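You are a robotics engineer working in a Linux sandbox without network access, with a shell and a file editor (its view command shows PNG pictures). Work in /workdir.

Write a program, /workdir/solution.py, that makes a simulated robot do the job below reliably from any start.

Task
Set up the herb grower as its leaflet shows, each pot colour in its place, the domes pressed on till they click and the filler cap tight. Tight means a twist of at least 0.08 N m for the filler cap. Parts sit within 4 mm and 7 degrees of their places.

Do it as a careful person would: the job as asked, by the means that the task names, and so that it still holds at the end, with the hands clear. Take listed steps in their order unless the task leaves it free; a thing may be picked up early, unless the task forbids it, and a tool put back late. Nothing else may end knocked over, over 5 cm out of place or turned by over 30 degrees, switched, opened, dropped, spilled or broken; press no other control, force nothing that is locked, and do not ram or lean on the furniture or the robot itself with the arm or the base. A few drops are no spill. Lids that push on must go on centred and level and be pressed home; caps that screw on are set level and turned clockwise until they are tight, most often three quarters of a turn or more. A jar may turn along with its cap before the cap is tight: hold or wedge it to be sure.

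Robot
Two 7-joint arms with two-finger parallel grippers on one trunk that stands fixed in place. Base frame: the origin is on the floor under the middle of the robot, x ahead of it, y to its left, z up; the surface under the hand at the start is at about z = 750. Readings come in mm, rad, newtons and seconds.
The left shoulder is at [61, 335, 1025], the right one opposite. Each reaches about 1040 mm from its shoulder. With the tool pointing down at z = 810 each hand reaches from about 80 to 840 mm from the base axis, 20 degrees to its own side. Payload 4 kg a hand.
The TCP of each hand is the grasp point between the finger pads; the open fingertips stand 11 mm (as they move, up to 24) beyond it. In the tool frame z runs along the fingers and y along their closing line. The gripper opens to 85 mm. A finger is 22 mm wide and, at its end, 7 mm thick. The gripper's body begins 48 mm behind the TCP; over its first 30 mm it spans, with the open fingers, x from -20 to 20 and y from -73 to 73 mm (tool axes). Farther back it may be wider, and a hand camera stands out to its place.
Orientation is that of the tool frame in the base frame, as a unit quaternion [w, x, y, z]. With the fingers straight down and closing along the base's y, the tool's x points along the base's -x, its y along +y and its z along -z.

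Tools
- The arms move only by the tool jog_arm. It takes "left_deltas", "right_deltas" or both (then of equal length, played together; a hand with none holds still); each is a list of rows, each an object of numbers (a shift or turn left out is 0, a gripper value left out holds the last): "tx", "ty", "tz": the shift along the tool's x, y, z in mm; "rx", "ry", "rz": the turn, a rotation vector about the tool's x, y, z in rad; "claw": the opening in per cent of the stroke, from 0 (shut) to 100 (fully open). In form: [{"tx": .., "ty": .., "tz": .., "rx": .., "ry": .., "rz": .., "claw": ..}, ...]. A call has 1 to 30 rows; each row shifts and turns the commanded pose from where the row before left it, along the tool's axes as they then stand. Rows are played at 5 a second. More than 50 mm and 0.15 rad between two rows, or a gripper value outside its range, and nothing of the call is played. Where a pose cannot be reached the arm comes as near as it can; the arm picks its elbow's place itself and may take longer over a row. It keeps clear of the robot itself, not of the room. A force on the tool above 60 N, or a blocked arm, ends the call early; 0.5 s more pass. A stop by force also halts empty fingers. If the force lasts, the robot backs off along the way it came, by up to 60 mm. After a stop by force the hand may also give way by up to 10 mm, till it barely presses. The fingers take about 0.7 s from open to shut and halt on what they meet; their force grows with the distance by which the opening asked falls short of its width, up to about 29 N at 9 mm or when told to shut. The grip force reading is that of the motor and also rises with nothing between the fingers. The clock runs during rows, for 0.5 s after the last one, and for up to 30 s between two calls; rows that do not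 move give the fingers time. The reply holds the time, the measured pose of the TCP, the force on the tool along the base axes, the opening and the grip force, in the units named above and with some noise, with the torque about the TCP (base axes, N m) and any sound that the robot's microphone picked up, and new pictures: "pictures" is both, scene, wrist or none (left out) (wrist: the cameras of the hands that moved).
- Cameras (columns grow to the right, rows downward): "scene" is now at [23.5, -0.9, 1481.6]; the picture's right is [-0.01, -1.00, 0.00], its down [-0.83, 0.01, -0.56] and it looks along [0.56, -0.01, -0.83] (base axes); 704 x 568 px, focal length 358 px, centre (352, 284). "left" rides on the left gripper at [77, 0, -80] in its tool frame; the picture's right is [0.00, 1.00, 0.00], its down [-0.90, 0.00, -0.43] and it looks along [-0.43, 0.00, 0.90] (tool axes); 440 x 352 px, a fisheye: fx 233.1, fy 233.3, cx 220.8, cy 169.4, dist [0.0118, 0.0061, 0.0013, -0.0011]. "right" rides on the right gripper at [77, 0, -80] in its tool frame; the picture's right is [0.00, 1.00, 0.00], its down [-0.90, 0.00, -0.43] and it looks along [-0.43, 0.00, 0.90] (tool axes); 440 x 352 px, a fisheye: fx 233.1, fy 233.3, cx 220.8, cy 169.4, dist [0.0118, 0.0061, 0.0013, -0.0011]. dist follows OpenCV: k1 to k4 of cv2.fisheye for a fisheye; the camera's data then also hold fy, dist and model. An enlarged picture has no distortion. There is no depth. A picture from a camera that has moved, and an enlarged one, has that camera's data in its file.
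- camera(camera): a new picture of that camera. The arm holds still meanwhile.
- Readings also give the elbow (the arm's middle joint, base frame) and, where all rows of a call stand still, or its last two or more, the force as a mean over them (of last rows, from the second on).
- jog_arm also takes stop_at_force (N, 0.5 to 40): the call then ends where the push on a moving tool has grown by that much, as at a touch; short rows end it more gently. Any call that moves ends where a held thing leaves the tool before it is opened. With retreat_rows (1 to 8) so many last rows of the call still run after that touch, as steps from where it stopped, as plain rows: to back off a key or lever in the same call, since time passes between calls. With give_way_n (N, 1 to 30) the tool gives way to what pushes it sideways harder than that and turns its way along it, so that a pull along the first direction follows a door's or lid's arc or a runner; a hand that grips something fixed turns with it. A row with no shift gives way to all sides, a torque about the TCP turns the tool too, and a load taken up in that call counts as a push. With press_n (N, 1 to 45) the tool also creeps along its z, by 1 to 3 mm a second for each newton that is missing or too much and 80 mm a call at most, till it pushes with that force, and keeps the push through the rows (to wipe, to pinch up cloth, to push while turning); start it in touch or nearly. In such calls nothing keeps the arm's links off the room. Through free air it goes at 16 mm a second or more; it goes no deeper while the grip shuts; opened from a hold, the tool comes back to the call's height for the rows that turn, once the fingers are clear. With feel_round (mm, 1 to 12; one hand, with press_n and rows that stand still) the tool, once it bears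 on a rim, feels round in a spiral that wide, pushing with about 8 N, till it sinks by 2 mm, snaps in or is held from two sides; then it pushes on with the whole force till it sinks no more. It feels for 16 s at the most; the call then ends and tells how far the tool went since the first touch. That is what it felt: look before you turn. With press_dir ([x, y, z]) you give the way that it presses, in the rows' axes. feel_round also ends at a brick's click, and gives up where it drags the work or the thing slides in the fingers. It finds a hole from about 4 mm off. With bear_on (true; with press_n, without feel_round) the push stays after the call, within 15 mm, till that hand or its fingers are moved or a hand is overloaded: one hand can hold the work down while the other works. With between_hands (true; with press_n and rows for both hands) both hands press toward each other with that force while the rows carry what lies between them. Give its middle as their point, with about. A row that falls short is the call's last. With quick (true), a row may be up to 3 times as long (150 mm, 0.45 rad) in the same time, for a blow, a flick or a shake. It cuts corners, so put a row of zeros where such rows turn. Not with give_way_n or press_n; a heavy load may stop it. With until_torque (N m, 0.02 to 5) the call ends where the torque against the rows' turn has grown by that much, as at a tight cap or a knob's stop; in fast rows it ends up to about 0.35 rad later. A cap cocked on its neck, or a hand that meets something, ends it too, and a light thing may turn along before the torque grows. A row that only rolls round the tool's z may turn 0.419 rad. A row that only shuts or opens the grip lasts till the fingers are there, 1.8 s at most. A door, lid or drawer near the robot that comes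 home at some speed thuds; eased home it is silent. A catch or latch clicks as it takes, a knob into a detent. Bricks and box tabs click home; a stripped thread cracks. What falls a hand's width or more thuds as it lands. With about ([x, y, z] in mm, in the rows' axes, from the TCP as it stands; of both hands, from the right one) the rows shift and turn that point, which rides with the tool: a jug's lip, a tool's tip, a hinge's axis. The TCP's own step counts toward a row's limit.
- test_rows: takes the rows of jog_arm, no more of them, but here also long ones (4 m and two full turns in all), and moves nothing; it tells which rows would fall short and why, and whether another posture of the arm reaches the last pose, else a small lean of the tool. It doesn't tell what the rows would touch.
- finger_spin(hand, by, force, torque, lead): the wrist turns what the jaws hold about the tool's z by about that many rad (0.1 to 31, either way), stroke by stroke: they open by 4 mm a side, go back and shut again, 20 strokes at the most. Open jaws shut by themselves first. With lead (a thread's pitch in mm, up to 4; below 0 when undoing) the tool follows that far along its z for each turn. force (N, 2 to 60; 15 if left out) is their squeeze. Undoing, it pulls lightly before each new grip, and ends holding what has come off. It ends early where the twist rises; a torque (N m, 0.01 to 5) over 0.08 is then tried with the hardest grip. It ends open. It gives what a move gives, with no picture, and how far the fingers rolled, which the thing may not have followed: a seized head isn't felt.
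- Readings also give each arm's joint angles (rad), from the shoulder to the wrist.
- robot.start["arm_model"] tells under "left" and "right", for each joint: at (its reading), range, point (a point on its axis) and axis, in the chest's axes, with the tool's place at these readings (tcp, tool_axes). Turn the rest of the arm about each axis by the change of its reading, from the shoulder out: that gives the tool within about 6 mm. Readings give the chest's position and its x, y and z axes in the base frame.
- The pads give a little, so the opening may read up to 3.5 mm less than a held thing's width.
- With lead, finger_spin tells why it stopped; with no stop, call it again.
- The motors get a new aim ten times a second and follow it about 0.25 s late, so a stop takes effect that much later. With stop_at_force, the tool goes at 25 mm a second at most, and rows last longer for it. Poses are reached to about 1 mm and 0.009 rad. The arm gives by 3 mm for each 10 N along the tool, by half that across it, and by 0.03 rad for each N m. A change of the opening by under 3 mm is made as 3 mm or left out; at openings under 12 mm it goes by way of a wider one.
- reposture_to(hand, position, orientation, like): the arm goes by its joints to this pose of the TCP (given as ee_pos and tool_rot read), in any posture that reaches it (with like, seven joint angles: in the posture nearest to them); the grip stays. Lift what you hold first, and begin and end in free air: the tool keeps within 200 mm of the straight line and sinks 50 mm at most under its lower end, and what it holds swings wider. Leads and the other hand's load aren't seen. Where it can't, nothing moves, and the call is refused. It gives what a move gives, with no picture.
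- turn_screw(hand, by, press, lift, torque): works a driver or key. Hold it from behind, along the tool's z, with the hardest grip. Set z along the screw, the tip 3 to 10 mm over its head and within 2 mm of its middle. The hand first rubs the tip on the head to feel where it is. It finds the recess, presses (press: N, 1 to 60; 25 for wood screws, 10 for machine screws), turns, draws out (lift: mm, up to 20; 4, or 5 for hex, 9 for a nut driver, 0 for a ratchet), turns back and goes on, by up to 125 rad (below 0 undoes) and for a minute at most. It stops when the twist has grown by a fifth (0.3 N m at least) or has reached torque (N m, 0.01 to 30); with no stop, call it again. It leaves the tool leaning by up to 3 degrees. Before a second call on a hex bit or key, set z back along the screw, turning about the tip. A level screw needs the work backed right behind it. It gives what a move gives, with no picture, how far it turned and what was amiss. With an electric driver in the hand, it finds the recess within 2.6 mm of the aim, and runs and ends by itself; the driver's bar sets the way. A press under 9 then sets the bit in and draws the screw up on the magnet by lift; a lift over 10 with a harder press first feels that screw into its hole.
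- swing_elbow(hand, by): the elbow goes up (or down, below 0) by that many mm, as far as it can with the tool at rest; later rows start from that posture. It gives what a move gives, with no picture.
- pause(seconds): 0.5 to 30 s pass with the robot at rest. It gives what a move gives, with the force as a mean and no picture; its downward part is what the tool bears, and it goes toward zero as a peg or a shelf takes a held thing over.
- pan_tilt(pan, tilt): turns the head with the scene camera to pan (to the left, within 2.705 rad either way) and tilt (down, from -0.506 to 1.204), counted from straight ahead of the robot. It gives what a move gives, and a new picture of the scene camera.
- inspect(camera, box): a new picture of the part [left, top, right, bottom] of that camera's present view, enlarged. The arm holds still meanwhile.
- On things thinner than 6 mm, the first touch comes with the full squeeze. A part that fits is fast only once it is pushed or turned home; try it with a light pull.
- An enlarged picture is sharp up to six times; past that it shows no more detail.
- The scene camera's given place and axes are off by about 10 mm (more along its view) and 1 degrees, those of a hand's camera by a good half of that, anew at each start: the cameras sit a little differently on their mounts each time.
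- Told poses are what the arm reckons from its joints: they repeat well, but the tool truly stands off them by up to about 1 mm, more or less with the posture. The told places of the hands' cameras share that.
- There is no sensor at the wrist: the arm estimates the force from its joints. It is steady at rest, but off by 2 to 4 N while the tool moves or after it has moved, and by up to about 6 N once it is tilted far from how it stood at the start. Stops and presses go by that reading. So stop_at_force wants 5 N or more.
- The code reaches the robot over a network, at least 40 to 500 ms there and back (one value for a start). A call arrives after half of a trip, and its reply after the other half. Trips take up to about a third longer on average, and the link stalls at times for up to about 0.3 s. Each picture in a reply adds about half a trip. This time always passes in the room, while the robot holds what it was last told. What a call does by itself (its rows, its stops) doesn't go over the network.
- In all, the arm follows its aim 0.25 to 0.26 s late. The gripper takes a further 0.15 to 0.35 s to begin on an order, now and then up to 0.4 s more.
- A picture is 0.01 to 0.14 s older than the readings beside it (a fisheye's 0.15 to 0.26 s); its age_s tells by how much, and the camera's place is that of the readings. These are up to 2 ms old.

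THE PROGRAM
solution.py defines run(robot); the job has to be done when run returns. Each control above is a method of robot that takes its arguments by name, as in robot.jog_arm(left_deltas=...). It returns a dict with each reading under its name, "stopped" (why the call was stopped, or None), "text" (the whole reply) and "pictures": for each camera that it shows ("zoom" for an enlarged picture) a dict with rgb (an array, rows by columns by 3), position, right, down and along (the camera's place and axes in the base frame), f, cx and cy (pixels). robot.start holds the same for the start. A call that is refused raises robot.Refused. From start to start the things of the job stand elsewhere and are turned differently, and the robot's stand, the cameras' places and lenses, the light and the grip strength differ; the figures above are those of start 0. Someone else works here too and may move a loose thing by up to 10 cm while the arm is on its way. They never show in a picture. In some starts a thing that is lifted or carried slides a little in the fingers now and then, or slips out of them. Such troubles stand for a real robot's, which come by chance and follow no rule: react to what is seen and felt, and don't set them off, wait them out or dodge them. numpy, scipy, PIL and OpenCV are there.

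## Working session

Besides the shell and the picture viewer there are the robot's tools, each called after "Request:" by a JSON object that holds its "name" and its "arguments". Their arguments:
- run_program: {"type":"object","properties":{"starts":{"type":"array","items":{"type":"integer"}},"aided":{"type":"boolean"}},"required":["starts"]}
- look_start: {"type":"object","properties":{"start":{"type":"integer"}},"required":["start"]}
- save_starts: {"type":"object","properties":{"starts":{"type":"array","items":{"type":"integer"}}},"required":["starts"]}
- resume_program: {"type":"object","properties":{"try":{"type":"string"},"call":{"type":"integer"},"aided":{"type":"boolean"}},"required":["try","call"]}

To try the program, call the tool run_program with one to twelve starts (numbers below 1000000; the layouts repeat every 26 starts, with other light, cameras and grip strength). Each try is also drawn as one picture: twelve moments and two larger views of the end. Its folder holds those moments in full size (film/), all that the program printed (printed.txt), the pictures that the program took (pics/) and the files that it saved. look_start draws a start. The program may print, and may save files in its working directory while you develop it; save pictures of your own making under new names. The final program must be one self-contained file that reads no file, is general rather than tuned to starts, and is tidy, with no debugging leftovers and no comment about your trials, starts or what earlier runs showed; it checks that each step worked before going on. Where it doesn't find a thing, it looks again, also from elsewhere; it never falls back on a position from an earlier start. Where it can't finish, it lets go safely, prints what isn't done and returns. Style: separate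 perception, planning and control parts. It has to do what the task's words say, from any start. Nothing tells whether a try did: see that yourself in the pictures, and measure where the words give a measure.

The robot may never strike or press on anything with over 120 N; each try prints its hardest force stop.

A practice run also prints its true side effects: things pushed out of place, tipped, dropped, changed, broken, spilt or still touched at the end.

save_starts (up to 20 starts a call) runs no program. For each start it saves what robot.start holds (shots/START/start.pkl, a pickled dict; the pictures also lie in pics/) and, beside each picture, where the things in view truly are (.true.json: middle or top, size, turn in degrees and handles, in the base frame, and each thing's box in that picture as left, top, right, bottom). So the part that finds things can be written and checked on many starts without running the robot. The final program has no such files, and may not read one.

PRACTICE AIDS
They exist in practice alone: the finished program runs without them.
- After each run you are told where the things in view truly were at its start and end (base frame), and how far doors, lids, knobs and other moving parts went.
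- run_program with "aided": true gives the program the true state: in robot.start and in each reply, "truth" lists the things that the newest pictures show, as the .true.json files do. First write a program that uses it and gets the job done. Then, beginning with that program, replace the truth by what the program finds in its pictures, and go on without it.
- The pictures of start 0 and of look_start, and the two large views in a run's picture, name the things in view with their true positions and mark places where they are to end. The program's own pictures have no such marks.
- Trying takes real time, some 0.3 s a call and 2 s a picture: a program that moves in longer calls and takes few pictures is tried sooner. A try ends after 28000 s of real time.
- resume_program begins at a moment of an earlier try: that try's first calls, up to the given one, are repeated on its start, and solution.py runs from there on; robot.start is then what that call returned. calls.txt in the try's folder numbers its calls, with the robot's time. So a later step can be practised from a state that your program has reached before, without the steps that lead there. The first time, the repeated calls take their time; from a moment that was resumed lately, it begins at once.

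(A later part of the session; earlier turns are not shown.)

Request:
{"name": "run_program", "arguments": {"starts": [32,33,34,36,38,39,40,43,45,48,49,51], "aided": true}}

```text
start 32: the program ran to its end; ended at 962 s after 556 calls; force stops 0; side effects: none; picture: runs/018_start32/film.png
truly, at the start (base frame, mm): pot deck middle [498.0, 254.0, 765.0], turned -85.0 degrees; green net pot middle [745.0, 478.0, 776.0], turned -29.0 degrees; seedling plug middle [444.0, -90.0, 777.0], turned -131.0 degrees; purple net pot middle [368.0, 415.0, 776.0], turned 84.0 degrees; seedling plug middle [352.0, -139.0, 777.0], turned -4.0 degrees; yellow net pot middle [709.0, -120.0, 776.0], turned 169.0 degrees; seedling plug middle [329.0, -207.0, 777.0], turned -72.0 degrees; yellow net pot middle [647.0, 478.0, 776.0], turned 81.0 degrees; seedling plug middle [340.0, -366.0, 777.0], turned -11.0 degrees; green net pot middle [717.0, 59.0, 776.0], turned 55.0 degrees; seedling plug middle [576.0, -489.0, 777.0], turned 176.0 degrees; level float middle [385.0, -442.0, 790.0], turned 138.0 degrees; lamp pole middle [521.0, 414.0, 756.0], turned -87.0 degrees; grow lamp middle [737.0, -435.0, 766.0], turned -78.0 degrees; grow dome middle [440.0, -13.0, 768.0], turned 169.0 degrees; grow dome middle [407.0, -315.0, 768.0], turned 71.0 degrees
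truly, at the end (base frame, mm): pot deck middle [566.0, -39.0, 827.0], turned -90.0 degrees; green net pot middle [536.0, -78.0, 810.0], turned -105.0 degrees; seedling plug middle [602.0, 35.0, 815.0], turned -127.0 degrees; purple net pot middle [600.0, -39.0, 810.0], turned -48.0 degrees; seedling plug middle [600.0, -39.0, 815.0], turned -13.0 degrees; yellow net pot middle [601.0, -115.0, 810.0], turned 135.0 degrees; seedling plug middle [600.0, -116.0, 815.0], turned -81.0 degrees; yellow net pot middle [534.0, 1.0, 810.0], turned 17.0 degrees; seedling plug middle [534.0, 0.0, 815.0], turned 38.0 degrees; green net pot middle [601.0, 36.0, 810.0], turned 13.0 degrees; seedling plug middle [536.0, -77.0, 815.0], turned -135.0 degrees; level float middle [385.0, -442.0, 790.0], turned 138.0 degrees; lamp pole middle [521.0, 414.0, 756.0], turned -87.0 degrees; grow lamp middle [737.0, -435.0, 766.0], turned -78.0 degrees; grow dome middle [601.0, 36.0, 847.0], turned 161.0 degrees; grow dome middle [534.0, 1.0, 847.0], turned 105.0 degrees
106 The pot deck is not where it was.
703 Putting the filler cap back: the place for the filler cap is not where it was.
733 Starting this step anew: the grower cannot be made out.
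807 Putting the filler cap back: the place for the filler cap is not where it was.
835 Starting this step anew: the grower cannot be made out.
927 Putting the filler cap back: the place for the filler cap is not where it was.
956 Giving up: the grower cannot be made out.
962 Not in place: filler cap, level float, lamp pole, lamp.

start 33: the program ran to its end; ended at 1140 s after 558 calls; force stops 0; side effects: none; picture: runs/018_start33/film.png
truly, at the start (base frame, mm): pot deck middle [441.0, 307.0, 765.0], turned 86.0 degrees; green net pot middle [820.0, 530.0, 776.0], turned -41.0 degrees; seedling plug middle [558.0, -184.0, 777.0], turned 22.0 degrees; purple net pot middle [712.0, 176.0, 776.0], turned 27.0 degrees; seedling plug middle [577.0, -400.0, 777.0], turned 151.0 degrees; yellow net pot middle [699.0, 317.0, 776.0], turned -161.0 degrees; seedling plug middle [600.0, -233.0, 777.0], turned 17.0 degrees; yellow net pot middle [622.0, 505.0, 776.0], turned 97.0 degrees; seedling plug middle [374.0, -365.0, 777.0], turned -180.0 degrees; green net pot middle [736.0, 10.0, 776.0], turned -78.0 degrees; seedling plug middle [426.0, -195.0, 777.0], turned 125.0 degrees; level float middle [334.0, -187.0, 790.0], turned -21.0 degrees; lamp pole middle [690.0, 446.0, 756.0], turned -88.0 degrees; grow lamp middle [701.0, -258.0, 766.0], turned -93.0 degrees; grow dome middle [721.0, -88.0, 768.0], turned -105.0 degrees; grow dome middle [434.0, -69.0, 768.0], turned 168.0 degrees
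truly, at the end (base frame, mm): pot deck middle [566.0, 11.0, 827.0], turned -90.0 degrees; green net pot middle [535.0, -28.0, 810.0], turned -130.0 degrees; seedling plug middle [601.0, 88.0, 815.0], turned 31.0 degrees; purple net pot middle [601.0, 12.0, 810.0], turned 75.0 degrees; seedling plug middle [535.0, -27.0, 815.0], turned -163.0 degrees; yellow net pot middle [600.0, -63.0, 810.0], turned 165.0 degrees; seedling plug middle [601.0, 13.0, 815.0], turned 37.0 degrees; yellow net pot middle [535.0, 50.0, 810.0], turned 45.0 degrees; seedling plug middle [536.0, 49.0, 815.0], turned -145.0 degrees; green net pot middle [601.0, 87.0, 810.0], turned -78.0 degrees; seedling plug middle [600.0, -61.0, 815.0], turned 119.0 degrees; level float middle [334.0, -187.0, 790.0], turned -21.0 degrees; lamp pole middle [690.0, 446.0, 756.0], turned -88.0 degrees; grow lamp middle [701.0, -258.0, 766.0], turned -93.0 degrees; grow dome middle [601.0, 87.0, 847.0], turned -75.0 degrees; grow dome middle [601.0, 12.0, 847.0], turned 168.0 degrees
803 Putting the filler cap back: the place for the filler cap is not where it was.
833 Starting this step anew: the grower cannot be made out.
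933 Putting the filler cap back: the place for the filler cap is not where it was.
965 Starting this step anew: the grower cannot be made out.
1103 Putting the filler cap back: the place for the filler cap is not where it was.
1133 Giving up: the grower cannot be made out.
1140 Not in place: filler cap, level float, lamp pole, lamp.

start 34: the program ran to its end; ended at 1159 s after 600 calls; force stops 0; side effects: none; picture: runs/018_start34/film.png
truly, at the start (base frame, mm): pot deck middle [466.0, 291.0, 765.0], turned -159.0 degrees; green net pot middle [653.0, 452.0, 776.0], turned 60.0 degrees; seedling plug middle [417.0, -23.0, 777.0], turned 88.0 degrees; purple net pot middle [749.0, 490.0, 776.0], turned 1.0 degrees; seedling plug middle [870.0, -336.0, 777.0], turned -161.0 degrees; yellow net pot middle [844.0, 290.0, 776.0], turned 7.0 degrees; seedling plug middle [349.0, -47.0, 777.0], turned -172.0 degrees; yellow net pot middle [504.0, 513.0, 776.0], turned 85.0 degrees; seedling plug middle [714.0, -63.0, 777.0], turned -88.0 degrees; green net pot middle [669.0, 233.0, 776.0], turned 40.0 degrees; seedling plug middle [399.0, -415.0, 777.0], turned -106.0 degrees; level float middle [328.0, -178.0, 790.0], turned -124.0 degrees; lamp pole middle [491.0, 448.0, 756.0], turned -84.0 degrees; grow lamp middle [682.0, -224.0, 766.0], turned -87.0 degrees; grow dome middle [575.0, -157.0, 768.0], turned -90.0 degrees; grow dome middle [385.0, -238.0, 768.0], turned 154.0 degrees
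truly, at the end (base frame, mm): pot deck middle [565.0, 10.0, 827.0], turned -90.0 degrees; green net pot middle [534.0, -31.0, 810.0], turned 13.0 degrees; seedling plug middle [600.0, 12.0, 815.0], turned 103.0 degrees; purple net pot middle [600.0, 11.0, 810.0], turned -27.0 degrees; seedling plug middle [534.0, -30.0, 815.0], turned -69.0 degrees; yellow net pot middle [600.0, -65.0, 810.0], turned -32.0 degrees; seedling plug middle [600.0, -64.0, 815.0], turned 170.0 degrees; yellow net pot middle [533.0, 50.0, 810.0], turned 12.0 degrees; seedling plug middle [600.0, 86.0, 815.0], turned -70.0 degrees; green net pot middle [599.0, 85.0, 810.0], turned 24.0 degrees; seedling plug middle [533.0, 49.0, 815.0], turned -50.0 degrees; level float middle [328.0, -178.0, 790.0], turned -124.0 degrees; lamp pole middle [491.0, 448.0, 756.0], turned -84.0 degrees; grow lamp middle [682.0, -224.0, 766.0], turned -87.0 degrees; grow dome middle [599.0, 85.0, 847.0], turned -105.0 degrees; grow dome middle [600.0, -65.0, 847.0], turned 168.0 degrees
588 The fingers missed the dome.
735 Putting the dome back: the place for the dome is not where it was.
1040 Starting this step anew: no filler cap is in sight.
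1143 Giving up: no filler cap is in sight.
1158 Not in place: filler cap, level float, lamp pole, lamp.

start 36: the program ran to its end; ended at 1260 s after 574 calls; force stops 1, the hardest at 67 N; side effects: none; picture: runs/018_start36/film.png
truly, at the start (base frame, mm): pot deck middle [562.0, 322.0, 765.0], turned -11.0 degrees; green net pot middle [824.0, 197.0, 776.0], turned 119.0 degrees; seedling plug middle [435.0, -292.0, 777.0], turned -125.0 degrees; purple net pot middle [878.0, 350.0, 776.0], turned 151.0 degrees; seedling plug middle [412.0, -450.0, 777.0], turned 142.0 degrees; yellow net pot middle [802.0, -81.0, 776.0], turned 94.0 degrees; seedling plug middle [465.0, -367.0, 777.0], turned -10.0 degrees; yellow net pot middle [451.0, 163.0, 776.0], turned 39.0 degrees; seedling plug middle [527.0, -44.0, 777.0], turned 161.0 degrees; green net pot middle [824.0, 46.0, 776.0], turned 54.0 degrees; seedling plug middle [701.0, -413.0, 777.0], turned -11.0 degrees; level float middle [527.0, -392.0, 790.0], turned -23.0 degrees; lamp pole middle [621.0, 480.0, 756.0], turned -79.0 degrees; grow lamp middle [775.0, -268.0, 766.0], turned -85.0 degrees; grow dome middle [496.0, 37.0, 768.0], turned -50.0 degrees; grow dome middle [430.0, -73.0, 768.0], turned 122.0 degrees
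truly, at the end (base frame, mm): pot deck middle [690.0, -22.0, 827.0], turned -94.0 degrees; green net pot middle [656.0, -60.0, 810.0], turned 71.0 degrees; seedling plug middle [724.0, -24.0, 815.0], turned -178.0 degrees; purple net pot middle [725.0, -24.0, 810.0], turned 101.0 degrees; seedling plug middle [655.0, -61.0, 815.0], turned 120.0 degrees; yellow net pot middle [719.0, -100.0, 810.0], turned 120.0 degrees; seedling plug middle [660.0, 19.0, 815.0], turned -14.0 degrees; yellow net pot middle [661.0, 20.0, 810.0], turned 43.0 degrees; seedling plug middle [730.0, 50.0, 815.0], turned 131.0 degrees; green net pot middle [729.0, 51.0, 810.0], turned 40.0 degrees; seedling plug middle [720.0, -99.0, 815.0], turned -3.0 degrees; level float middle [575.0, 101.0, 760.0], turned 52.0 degrees; lamp pole middle [621.0, 480.0, 756.0], turned -79.0 degrees; grow lamp middle [775.0, -268.0, 766.0], turned -85.0 degrees; grow dome middle [656.0, -60.0, 847.0], turned -65.0 degrees; grow dome middle [729.0, 51.0, 847.0], turned 144.0 degrees
962 Putting the level float back: the place for the level float is not where it was.
1133 Putting the level float back: the level float does not go in.
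1137 Starting this step anew: the left arm was stopped: stopped in row 13 (left hand): the force on the tool passed its limit at 67 N (the readings are from after the stop); the commanded pose is now the measured one.
1245 Giving up: no level float is in sight.
1260 Not in place: level float, lamp pole, lamp.

start 38: the program ran to its end; ended at 1230 s after 672 calls; force stops 0; side effects: none; picture: runs/018_start38/film.png
truly, at the start (base frame, mm): pot deck middle [547.0, 247.0, 765.0], turned -83.0 degrees; green net pot middle [850.0, 290.0, 776.0], turned 41.0 degrees; seedling plug middle [414.0, -112.0, 777.0], turned -137.0 degrees; purple net pot middle [790.0, 429.0, 776.0], turned -24.0 degrees; seedling plug middle [705.0, 8.0, 777.0], turned -118.0 degrees; yellow net pot middle [720.0, 91.0, 776.0], turned 20.0 degrees; seedling plug middle [670.0, -472.0, 777.0], turned 26.0 degrees; yellow net pot middle [711.0, 271.0, 776.0], turned -42.0 degrees; seedling plug middle [326.0, -192.0, 777.0], turned 46.0 degrees; green net pot middle [743.0, 179.0, 776.0], turned -84.0 degrees; seedling plug middle [593.0, -377.0, 777.0], turned 39.0 degrees; level float middle [426.0, -280.0, 790.0], turned 63.0 degrees; lamp pole middle [522.0, 425.0, 756.0], turned -84.0 degrees; grow lamp middle [732.0, -331.0, 766.0], turned 180.0 degrees; grow dome middle [628.0, -216.0, 768.0], turned 143.0 degrees; grow dome middle [773.0, -449.0, 768.0], turned -107.0 degrees
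truly, at the end (base frame, mm): pot deck middle [564.0, -41.0, 827.0], turned -89.0 degrees; green net pot middle [533.0, -82.0, 810.0], turned -132.0 degrees; seedling plug middle [598.0, -38.0, 815.0], turned -143.0 degrees; purple net pot middle [597.0, -39.0, 810.0], turned -49.0 degrees; seedling plug middle [599.0, 35.0, 815.0], turned -131.0 degrees; yellow net pot middle [600.0, -114.0, 810.0], turned 10.0 degrees; seedling plug middle [534.0, -83.0, 815.0], turned -25.0 degrees; yellow net pot middle [531.0, -1.0, 810.0], turned -71.0 degrees; seedling plug middle [532.0, 0.0, 815.0], turned 68.0 degrees; green net pot middle [597.0, 35.0, 810.0], turned -129.0 degrees; seedling plug middle [601.0, -114.0, 815.0], turned 76.0 degrees; level float middle [426.0, -280.0, 790.0], turned 63.0 degrees; lamp pole middle [522.0, 425.0, 756.0], turned -84.0 degrees; grow lamp middle [732.0, -331.0, 766.0], turned 180.0 degrees; grow dome middle [597.0, -39.0, 847.0], turned 103.0 degrees; grow dome middle [531.0, -1.0, 847.0], turned -31.0 degrees
686 Putting the dome back: the place for the dome is not where it was.
716 Starting this step anew: the grower cannot be made out.
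847 Putting the dome back: the place for the dome is not where it was.
1130 Starting this step anew: no filler cap is in sight.
1215 Giving up: no filler cap is in sight.
1229 Not in place: filler cap, level float, lamp pole, lamp.

start 39: the program ran to its end; ended at 1081 s after 639 calls; force stops 0; side effects: none; picture: runs/018_start39/film.png
truly, at the start (base frame, mm): pot deck middle [601.0, 288.0, 765.0], turned -92.0 degrees; green net pot middle [849.0, 433.0, 776.0], turned -30.0 degrees; seedling plug middle [499.0, -147.0, 761.0], turned 1.0 degrees; purple net pot middle [745.0, 283.0, 776.0], turned 112.0 degrees; seedling plug middle [335.0, -73.0, 777.0], turned -135.0 degrees; yellow net pot middle [391.0, 98.0, 776.0], turned 40.0 degrees; seedling plug middle [732.0, -79.0, 777.0], turned -109.0 degrees; yellow net pot middle [441.0, 204.0, 776.0], turned 20.0 degrees; seedling plug middle [814.0, -450.0, 777.0], turned -156.0 degrees; green net pot middle [733.0, 188.0, 776.0], turned 30.0 degrees; seedling plug middle [604.0, -210.0, 777.0], turned -166.0 degrees; level float middle [706.0, -453.0, 790.0], turned -167.0 degrees; lamp pole middle [443.0, 470.0, 756.0], turned -94.0 degrees; grow lamp middle [706.0, -254.0, 766.0], turned -91.0 degrees; grow dome middle [716.0, 103.0, 768.0], turned -31.0 degrees; grow dome middle [406.0, -29.0, 768.0], turned -31.0 degrees
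truly, at the end (base frame, mm): pot deck middle [561.0, 28.0, 827.0], turned -90.0 degrees; green net pot middle [530.0, -11.0, 810.0], turned -81.0 degrees; seedling plug middle [598.0, -46.0, 815.0], turned 39.0 degrees; purple net pot middle [596.0, 27.0, 810.0], turned 98.0 degrees; seedling plug middle [532.0, 68.0, 815.0], turned -141.0 degrees; yellow net pot middle [596.0, -46.0, 810.0], turned 16.0 degrees; seedling plug middle [598.0, 103.0, 815.0], turned -82.0 degrees; yellow net pot middle [530.0, 68.0, 810.0], turned 5.0 degrees; seedling plug middle [531.0, -12.0, 815.0], turned -56.0 degrees; green net pot middle [597.0, 102.0, 810.0], turned -15.0 degrees; seedling plug middle [596.0, 27.0, 815.0], turned -143.0 degrees; level float middle [706.0, -453.0, 790.0], turned -167.0 degrees; lamp pole middle [443.0, 470.0, 756.0], turned -94.0 degrees; grow lamp middle [706.0, -254.0, 766.0], turned -91.0 degrees; grow dome middle [597.0, 102.0, 847.0], turned -87.0 degrees; grow dome middle [596.0, 27.0, 847.0], turned -1.0 degrees
580 Putting the dome back: the place for the dome is not where it was.
751 Putting the dome back: the place for the dome is not where it was.
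896 Starting this step anew: no grasp on a dome is free.
962 Starting this step anew: no grasp on a dome is free.
1074 Giving up: no grasp on a dome is free.
1081 Not in place: dome, filler cap, level float, lamp pole, lamp.

start 40: the program ran to its end; ended at 1341 s after 683 calls; force stops 0; side effects: none; picture: runs/018_start40/film.png
truly, at the start (base frame, mm): pot deck middle [512.0, 295.0, 765.0], turned -81.0 degrees; green net pot middle [634.0, 527.0, 776.0], turned 166.0 degrees; seedling plug middle [420.0, 5.0, 777.0], turned 142.0 degrees; purple net pot middle [781.0, 309.0, 776.0], turned -5.0 degrees; seedling plug middle [717.0, -389.0, 777.0], turned 0.0 degrees; yellow net pot middle [722.0, 31.0, 776.0], turned 56.0 degrees; seedling plug middle [816.0, -247.0, 777.0], turned -33.0 degrees; yellow net pot middle [437.0, 551.0, 776.0], turned 24.0 degrees; seedling plug middle [834.0, -322.0, 777.0], turned -116.0 degrees; green net pot middle [681.0, 283.0, 776.0], turned 167.0 degrees; seedling plug middle [553.0, -431.0, 761.0], turned -93.0 degrees; level float middle [637.0, -464.0, 790.0], turned 166.0 degrees; lamp pole middle [560.0, 460.0, 756.0], turned -90.0 degrees; grow lamp middle [656.0, -243.0, 766.0], turned 77.0 degrees; grow dome middle [701.0, -89.0, 768.0], turned 148.0 degrees; grow dome middle [426.0, -74.0, 768.0], turned -130.0 degrees
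truly, at the end (base frame, mm): pot deck middle [565.0, 9.0, 827.0], turned -89.0 degrees; green net pot middle [534.0, -30.0, 810.0], turned 106.0 degrees; seedling plug middle [598.0, 84.0, 815.0], turned 158.0 degrees; purple net pot middle [598.0, 9.0, 810.0], turned -36.0 degrees; seedling plug middle [600.0, -65.0, 815.0], turned 37.0 degrees; yellow net pot middle [600.0, -66.0, 810.0], turned 18.0 degrees; seedling plug middle [599.0, 9.0, 815.0], turned 26.0 degrees; yellow net pot middle [533.0, 49.0, 810.0], turned -37.0 degrees; seedling plug middle [532.0, 50.0, 815.0], turned -48.0 degrees; green net pot middle [597.0, 85.0, 810.0], turned 155.0 degrees; seedling plug middle [534.0, -29.0, 815.0], turned -24.0 degrees; level float middle [519.0, 175.0, 790.0], turned -132.0 degrees; lamp pole middle [661.0, 294.0, 756.0], turned -151.0 degrees; grow lamp middle [656.0, -243.0, 766.0], turned 77.0 degrees; grow dome middle [597.0, 85.0, 847.0], turned 151.0 degrees; grow dome middle [598.0, 9.0, 847.0], turned -130.0 degrees
942 Putting the level float back: the place for the level float is not where it was.
1097 Putting the lamp pole back: the place for the lamp pole is not where it was.
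1125 Starting this step anew: the grower cannot be made out.
1203 Putting the lamp pole back: the place for the lamp pole is not where it was.
1231 Starting this step anew: the grower cannot be made out.
1306 Putting the lamp pole back: the place for the lamp pole is not where it was.
1334 Giving up: the grower cannot be made out.
1341 Not in place: lamp pole, lamp.

start 43: the program ran to its end; ended at 1096 s after 639 calls; force stops 0; side effects: none; picture: runs/018_start43/film.png
truly, at the start (base frame, mm): pot deck middle [470.0, 294.0, 765.0], turned 134.0 degrees; green net pot middle [921.0, 356.0, 776.0], turned 29.0 degrees; seedling plug middle [630.0, -390.0, 777.0], turned 99.0 degrees; purple net pot middle [598.0, 526.0, 776.0], turned 161.0 degrees; seedling plug middle [564.0, -353.0, 761.0], turned 172.0 degrees; yellow net pot middle [739.0, 440.0, 776.0], turned -137.0 degrees; seedling plug middle [428.0, -413.0, 777.0], turned -94.0 degrees; yellow net pot middle [694.0, 284.0, 776.0], turned 169.0 degrees; seedling plug middle [691.0, -383.0, 777.0], turned -167.0 degrees; green net pot middle [728.0, 9.0, 776.0], turned 119.0 degrees; seedling plug middle [449.0, -502.0, 777.0], turned -122.0 degrees; level float middle [577.0, -455.0, 790.0], turned 86.0 degrees; lamp pole middle [530.0, 465.0, 756.0], turned -86.0 degrees; grow lamp middle [694.0, -255.0, 766.0], turned -90.0 degrees; grow dome middle [411.0, -35.0, 768.0], turned 99.0 degrees; grow dome middle [848.0, -310.0, 768.0], turned -28.0 degrees
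truly, at the end (base frame, mm): pot deck middle [565.0, 11.0, 827.0], turned -90.0 degrees; green net pot middle [534.0, -29.0, 810.0], turned -63.0 degrees; seedling plug middle [599.0, 12.0, 815.0], turned 125.0 degrees; purple net pot middle [600.0, 11.0, 810.0], turned 112.0 degrees; seedling plug middle [599.0, 85.0, 815.0], turned -104.0 degrees; yellow net pot middle [534.0, 51.0, 810.0], turned 162.0 degrees; seedling plug middle [533.0, 50.0, 815.0], turned -31.0 degrees; yellow net pot middle [599.0, -65.0, 810.0], turned 123.0 degrees; seedling plug middle [599.0, -66.0, 815.0], turned -134.0 degrees; green net pot middle [600.0, 85.0, 810.0], turned 119.0 degrees; seedling plug middle [533.0, -27.0, 815.0], turned -114.0 degrees; level float middle [577.0, -455.0, 790.0], turned 86.0 degrees; lamp pole middle [530.0, 465.0, 756.0], turned -86.0 degrees; grow lamp middle [694.0, -255.0, 766.0], turned -90.0 degrees; grow dome middle [600.0, 85.0, 847.0], turned 114.0 degrees; grow dome middle [534.0, 51.0, 847.0], turned 46.0 degrees
684 Starting this step anew: no grasp on a dome is free.
843 Putting the filler cap back: the place for the filler cap is not where it was.
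870 Starting this step anew: the grower cannot be made out.
946 Putting the filler cap back: the place for the filler cap is not where it was.
985 Starting this step anew: the grower cannot be made out.
1064 Putting the filler cap back: the place for the filler cap is not where it was.
1090 Giving up: the grower cannot be made out.
1096 Not in place: filler cap, level float, lamp pole, lamp.

start 45: the program ran to its end; ended at 972 s after 585 calls; force stops 0; side effects: none; picture: runs/018_start45/film.png
truly, at the start (base frame, mm): pot deck middle [487.0, 267.0, 765.0], turned 169.0 degrees; green net pot middle [770.0, 258.0, 776.0], turned 20.0 degrees; seedling plug middle [431.0, 90.0, 777.0], turned 139.0 degrees; purple net pot middle [685.0, 270.0, 776.0], turned -77.0 degrees; seedling plug middle [651.0, -247.0, 777.0], turned 81.0 degrees; yellow net pot middle [898.0, 236.0, 776.0], turned -136.0 degrees; seedling plug middle [480.0, -169.0, 777.0], turned -71.0 degrees; yellow net pot middle [773.0, 423.0, 776.0], turned 150.0 degrees; seedling plug middle [887.0, -375.0, 777.0], turned -40.0 degrees; green net pot middle [737.0, 167.0, 776.0], turned -20.0 degrees; seedling plug middle [629.0, -496.0, 777.0], turned 112.0 degrees; level float middle [482.0, -556.0, 790.0], turned 119.0 degrees; lamp pole middle [536.0, 431.0, 756.0], turned -84.0 degrees; grow lamp middle [751.0, -295.0, 766.0], turned -87.0 degrees; grow dome middle [352.0, -158.0, 768.0], turned -125.0 degrees; grow dome middle [361.0, -303.0, 768.0], turned 104.0 degrees
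truly, at the end (base frame, mm): pot deck middle [615.0, -39.0, 827.0], turned -90.0 degrees; green net pot middle [583.0, -79.0, 810.0], turned -39.0 degrees; seedling plug middle [646.0, 34.0, 815.0], turned 162.0 degrees; purple net pot middle [650.0, -38.0, 810.0], turned -92.0 degrees; seedling plug middle [650.0, -38.0, 815.0], turned 94.0 degrees; yellow net pot middle [651.0, -113.0, 810.0], turned 165.0 degrees; seedling plug middle [651.0, -113.0, 815.0], turned -68.0 degrees; yellow net pot middle [584.0, 0.0, 810.0], turned 91.0 degrees; seedling plug middle [584.0, 1.0, 815.0], turned 43.0 degrees; green net pot middle [648.0, 35.0, 810.0], turned -45.0 degrees; seedling plug middle [583.0, -78.0, 815.0], turned 165.0 degrees; level float middle [482.0, -556.0, 790.0], turned 119.0 degrees; lamp pole middle [536.0, 431.0, 756.0], turned -84.0 degrees; grow lamp middle [751.0, -295.0, 766.0], turned -87.0 degrees; grow dome middle [584.0, 0.0, 847.0], turned -96.0 degrees; grow dome middle [651.0, -113.0, 847.0], turned 105.0 degrees
748 Putting the filler cap back: the place for the filler cap is not where it was.
770 Starting this step anew: the grower cannot be made out.
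848 Putting the filler cap back: the place for the filler cap is not where it was.
869 Starting this step anew: the grower cannot be made out.
945 Putting the filler cap back: the place for the filler cap is not where it was.
967 Giving up: the grower cannot be made out.
972 Not in place: filler cap, level float, lamp pole, lamp.

start 48: the program ran to its end; ended at 1076 s after 610 calls; force stops 0; side effects: none; picture: runs/018_start48/film.png
truly, at the start (base frame, mm): pot deck middle [437.0, 232.0, 765.0], turned -167.0 degrees; green net pot middle [666.0, 489.0, 776.0], turned 59.0 degrees; seedling plug middle [747.0, -73.0, 777.0], turned -128.0 degrees; purple net pot middle [616.0, 221.0, 776.0], turned 101.0 degrees; seedling plug middle [480.0, -7.0, 777.0], turned -164.0 degrees; yellow net pot middle [759.0, 213.0, 776.0], turned 134.0 degrees; seedling plug middle [483.0, -116.0, 777.0], turned 19.0 degrees; yellow net pot middle [473.0, 445.0, 776.0], turned -168.0 degrees; seedling plug middle [623.0, -400.0, 777.0], turned -88.0 degrees; green net pot middle [719.0, 346.0, 776.0], turned 143.0 degrees; seedling plug middle [370.0, -271.0, 777.0], turned -104.0 degrees; level float middle [382.0, -206.0, 790.0], turned 148.0 degrees; lamp pole middle [638.0, 416.0, 756.0], turned -93.0 degrees; grow lamp middle [788.0, -354.0, 766.0], turned 5.0 degrees; grow dome middle [634.0, -488.0, 768.0], turned -74.0 degrees; grow dome middle [764.0, -504.0, 768.0], turned -158.0 degrees
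truly, at the end (base frame, mm): pot deck middle [617.0, -39.0, 827.0], turned -91.0 degrees; green net pot middle [584.0, -78.0, 810.0], turned -33.0 degrees; seedling plug middle [652.0, 36.0, 815.0], turned -103.0 degrees; purple net pot middle [652.0, -39.0, 810.0], turned 101.0 degrees; seedling plug middle [652.0, -39.0, 815.0], turned -177.0 degrees; yellow net pot middle [650.0, -114.0, 810.0], turned 107.0 degrees; seedling plug middle [649.0, -113.0, 815.0], turned 29.0 degrees; yellow net pot middle [586.0, 2.0, 810.0], turned 143.0 degrees; seedling plug middle [584.0, -78.0, 815.0], turned -42.0 degrees; green net pot middle [652.0, 36.0, 810.0], turned 113.0 degrees; seedling plug middle [586.0, 1.0, 815.0], turned -69.0 degrees; level float middle [384.0, -211.0, 790.0], turned 148.0 degrees; lamp pole middle [638.0, 416.0, 756.0], turned -93.0 degrees; grow lamp middle [788.0, -354.0, 766.0], turned 5.0 degrees; grow dome middle [652.0, -39.0, 847.0], turned -28.0 degrees; grow dome middle [650.0, -114.0, 847.0], turned -111.0 degrees
829 Putting the level float back: the place for the level float is not where it was.
853 Starting this step anew: the grower cannot be made out.
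932 Putting the level float back: the place for the level float is not where it was.
957 Starting this step anew: the grower cannot be made out.
1047 Putting the level float back: the place for the level float is not where it was.
1070 Giving up: the grower cannot be made out.
1076 Not in place: level float, lamp pole, lamp.

start 49: the program ran to its end; ended at 961 s after 563 calls; force stops 0; side effects: none; picture: runs/018_start49/film.png
truly, at the start (base frame, mm): pot deck middle [555.0, 295.0, 765.0], turned -90.0 degrees; green net pot middle [377.0, 151.0, 776.0], turned -147.0 degrees; seedling plug middle [731.0, -18.0, 777.0], turned -100.0 degrees; purple net pot middle [853.0, 289.0, 776.0], turned -82.0 degrees; seedling plug middle [569.0, -381.0, 777.0], turned 22.0 degrees; yellow net pot middle [706.0, 48.0, 776.0], turned 171.0 degrees; seedling plug middle [712.0, -121.0, 777.0], turned 120.0 degrees; yellow net pot middle [738.0, 210.0, 776.0], turned 13.0 degrees; seedling plug middle [381.0, -456.0, 777.0], turned -165.0 degrees; green net pot middle [658.0, 466.0, 776.0], turned 52.0 degrees; seedling plug middle [516.0, -288.0, 782.0], turned -167.0 degrees; level float middle [578.0, -430.0, 790.0], turned -165.0 degrees; lamp pole middle [514.0, 483.0, 756.0], turned -90.0 degrees; grow lamp middle [688.0, -276.0, 766.0], turned -91.0 degrees; grow dome middle [411.0, -231.0, 768.0], turned -44.0 degrees; grow dome middle [392.0, -51.0, 768.0], turned 14.0 degrees
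truly, at the end (base frame, mm): pot deck middle [564.0, 10.0, 827.0], turned -90.0 degrees; green net pot middle [599.0, 84.0, 810.0], turned -123.0 degrees; seedling plug middle [600.0, 84.0, 815.0], turned -122.0 degrees; purple net pot middle [599.0, 9.0, 810.0], turned -99.0 degrees; seedling plug middle [533.0, 51.0, 815.0], turned 60.0 degrees; yellow net pot middle [598.0, -66.0, 810.0], turned 171.0 degrees; seedling plug middle [600.0, 10.0, 815.0], turned 141.0 degrees; yellow net pot middle [533.0, 51.0, 810.0], turned -20.0 degrees; seedling plug middle [530.0, -30.0, 815.0], turned -138.0 degrees; green net pot middle [532.0, -30.0, 810.0], turned -15.0 degrees; seedling plug middle [599.0, -66.0, 815.0], turned -144.0 degrees; level float middle [578.0, -430.0, 790.0], turned -165.0 degrees; lamp pole middle [514.0, 483.0, 756.0], turned -90.0 degrees; grow lamp middle [688.0, -276.0, 766.0], turned -91.0 degrees; grow dome middle [599.0, 9.0, 847.0], turned -45.0 degrees; grow dome middle [599.0, 84.0, 847.0], turned 44.0 degrees
623 Putting the filler cap back: the place for the filler cap is not where it was.
837 Starting this step anew: no grasp on a filler cap is free.
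894 Starting this step anew: no grasp on a filler cap is free.
948 Giving up: no grasp on a filler cap is free.
960 Not in place: filler cap, level float, lamp pole, lamp.

start 51: the program ran to its end; ended at 1218 s after 691 calls; force stops 0; side effects: none; picture: runs/018_start51/film.png
truly, at the start (base frame, mm): pot deck middle [508.0, 294.0, 765.0], turned -179.0 degrees; green net pot middle [667.0, 460.0, 776.0], turned -70.0 degrees; seedling plug middle [695.0, 62.0, 777.0], turned 42.0 degrees; purple net pot middle [895.0, 262.0, 776.0], turned 31.0 degrees; seedling plug middle [413.0, -96.0, 777.0], turned 173.0 degrees; yellow net pot middle [801.0, 221.0, 776.0], turned -61.0 degrees; seedling plug middle [414.0, -237.0, 777.0], turned 178.0 degrees; yellow net pot middle [694.0, 175.0, 776.0], turned -59.0 degrees; seedling plug middle [532.0, -205.0, 777.0], turned 115.0 degrees; green net pot middle [724.0, -35.0, 776.0], turned -129.0 degrees; seedling plug middle [363.0, -157.0, 777.0], turned -24.0 degrees; level float middle [528.0, -301.0, 795.0], turned -179.0 degrees; lamp pole middle [462.0, 433.0, 756.0], turned -105.0 degrees; grow lamp middle [694.0, -305.0, 766.0], turned -90.0 degrees; grow dome middle [588.0, -305.0, 768.0], turned -153.0 degrees; grow dome middle [836.0, -355.0, 768.0], turned -161.0 degrees
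truly, at the end (base frame, mm): pot deck middle [565.0, -39.0, 827.0], turned -91.0 degrees; green net pot middle [533.0, -77.0, 810.0], turned -74.0 degrees; seedling plug middle [599.0, 37.0, 815.0], turned 51.0 degrees; purple net pot middle [600.0, -38.0, 810.0], turned 11.0 degrees; seedling plug middle [599.0, -112.0, 815.0], turned 155.0 degrees; yellow net pot middle [535.0, 3.0, 810.0], turned -106.0 degrees; seedling plug middle [534.0, -76.0, 815.0], turned -147.0 degrees; yellow net pot middle [599.0, -113.0, 810.0], turned -89.0 degrees; seedling plug middle [599.0, -39.0, 815.0], turned 122.0 degrees; green net pot middle [599.0, 36.0, 810.0], turned -136.0 degrees; seedling plug middle [534.0, 2.0, 815.0], turned -7.0 degrees; level float middle [538.0, -285.0, 760.0], turned 138.0 degrees; lamp pole middle [462.0, 433.0, 756.0], turned -105.0 degrees; grow lamp middle [694.0, -305.0, 766.0], turned -90.0 degrees; grow dome middle [600.0, -38.0, 847.0], turned -134.0 degrees; grow dome middle [599.0, -113.0, 847.0], turned -131.0 degrees
608 Putting the filler cap back: the place for the filler cap is not where it was.
731 Putting the filler cap back: the filler cap does not go in.
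929 The fingers missed the filler cap.
945 Starting this step anew: no grasp on a filler cap is free.
1129 Starting this step anew: no filler cap is in sight.
1205 Giving up: no filler cap is in sight.
1218 Not in place: filler cap, level float, lamp pole, lamp.
```

```bash
cd /workdir; ls; wc -l dev/p*.py; cat lg.sh; cat mk.sh
```

```text
alltruth.py
col.py
dev
dev_v0
dev_v1
dev_v2
dev_v3
dev_v4
lg.sh
meas.py
meas2.py
mk.sh
mont.py
ovm.py
pics
res.sh
runs
shots
solution.py
start0
t1.py
t10.py
t11.py
t12.py
t13.py
t14.py
t15.py
t16.py
t17.py
t18.py
t19.py
t2.py
t20.py
t21.py
t22.py
t23.py
t24.py
t25.py
t3.py
t4.py
t5.py
t6.py
t7.py
t8.py
t9.py
tmp
   120 dev/p0_geometry.py
   259 dev/p1_kit.py
   741 dev/p2_perception.py
   328 dev/p3_planning.py
   184 dev/p4_control.py
   445 dev/p5_job.py
  2077 total
#!/bin/sh
# lg.sh run from_time to_time
awk -v a=$2 -v b=$3 '{t=$1+0; if ($1 ~ /^[0-9.]+$/) on=(t>=a && t<=b); if (on) print}' /workdir/runs/$1*/log.txt | sed -e 's/ q \[[^]]*\]//' -e "s/{'stop_at_force': 7.0}/saf/" -e 's/stopped in row \([0-9]*\) ([a-z]* hand): the force on the tool changed by as much as was asked/TOUCH\1/' -e 's/  */ /g' -e 's/jog_ //' | sed -e "s/; the commanded pose[^{]*/ /" -e "s/stopped in row /S/g" -e "s/the [a-z]* tool went since the first touch/went/" | cut -c1-${4:-200}
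#!/bin/sh
# usage: mk.sh [final | extra.py]
cd /workdir
if [ "$1" = final ]; then cat dev/p[0-9]_*.py > solution.py; else cat dev/p[0-9]_*.py dev/hooks.py $1 > solution.py; fi
python3 -c "import ast;ast.parse(open('solution.py').read())" && wc -l solution.py
```

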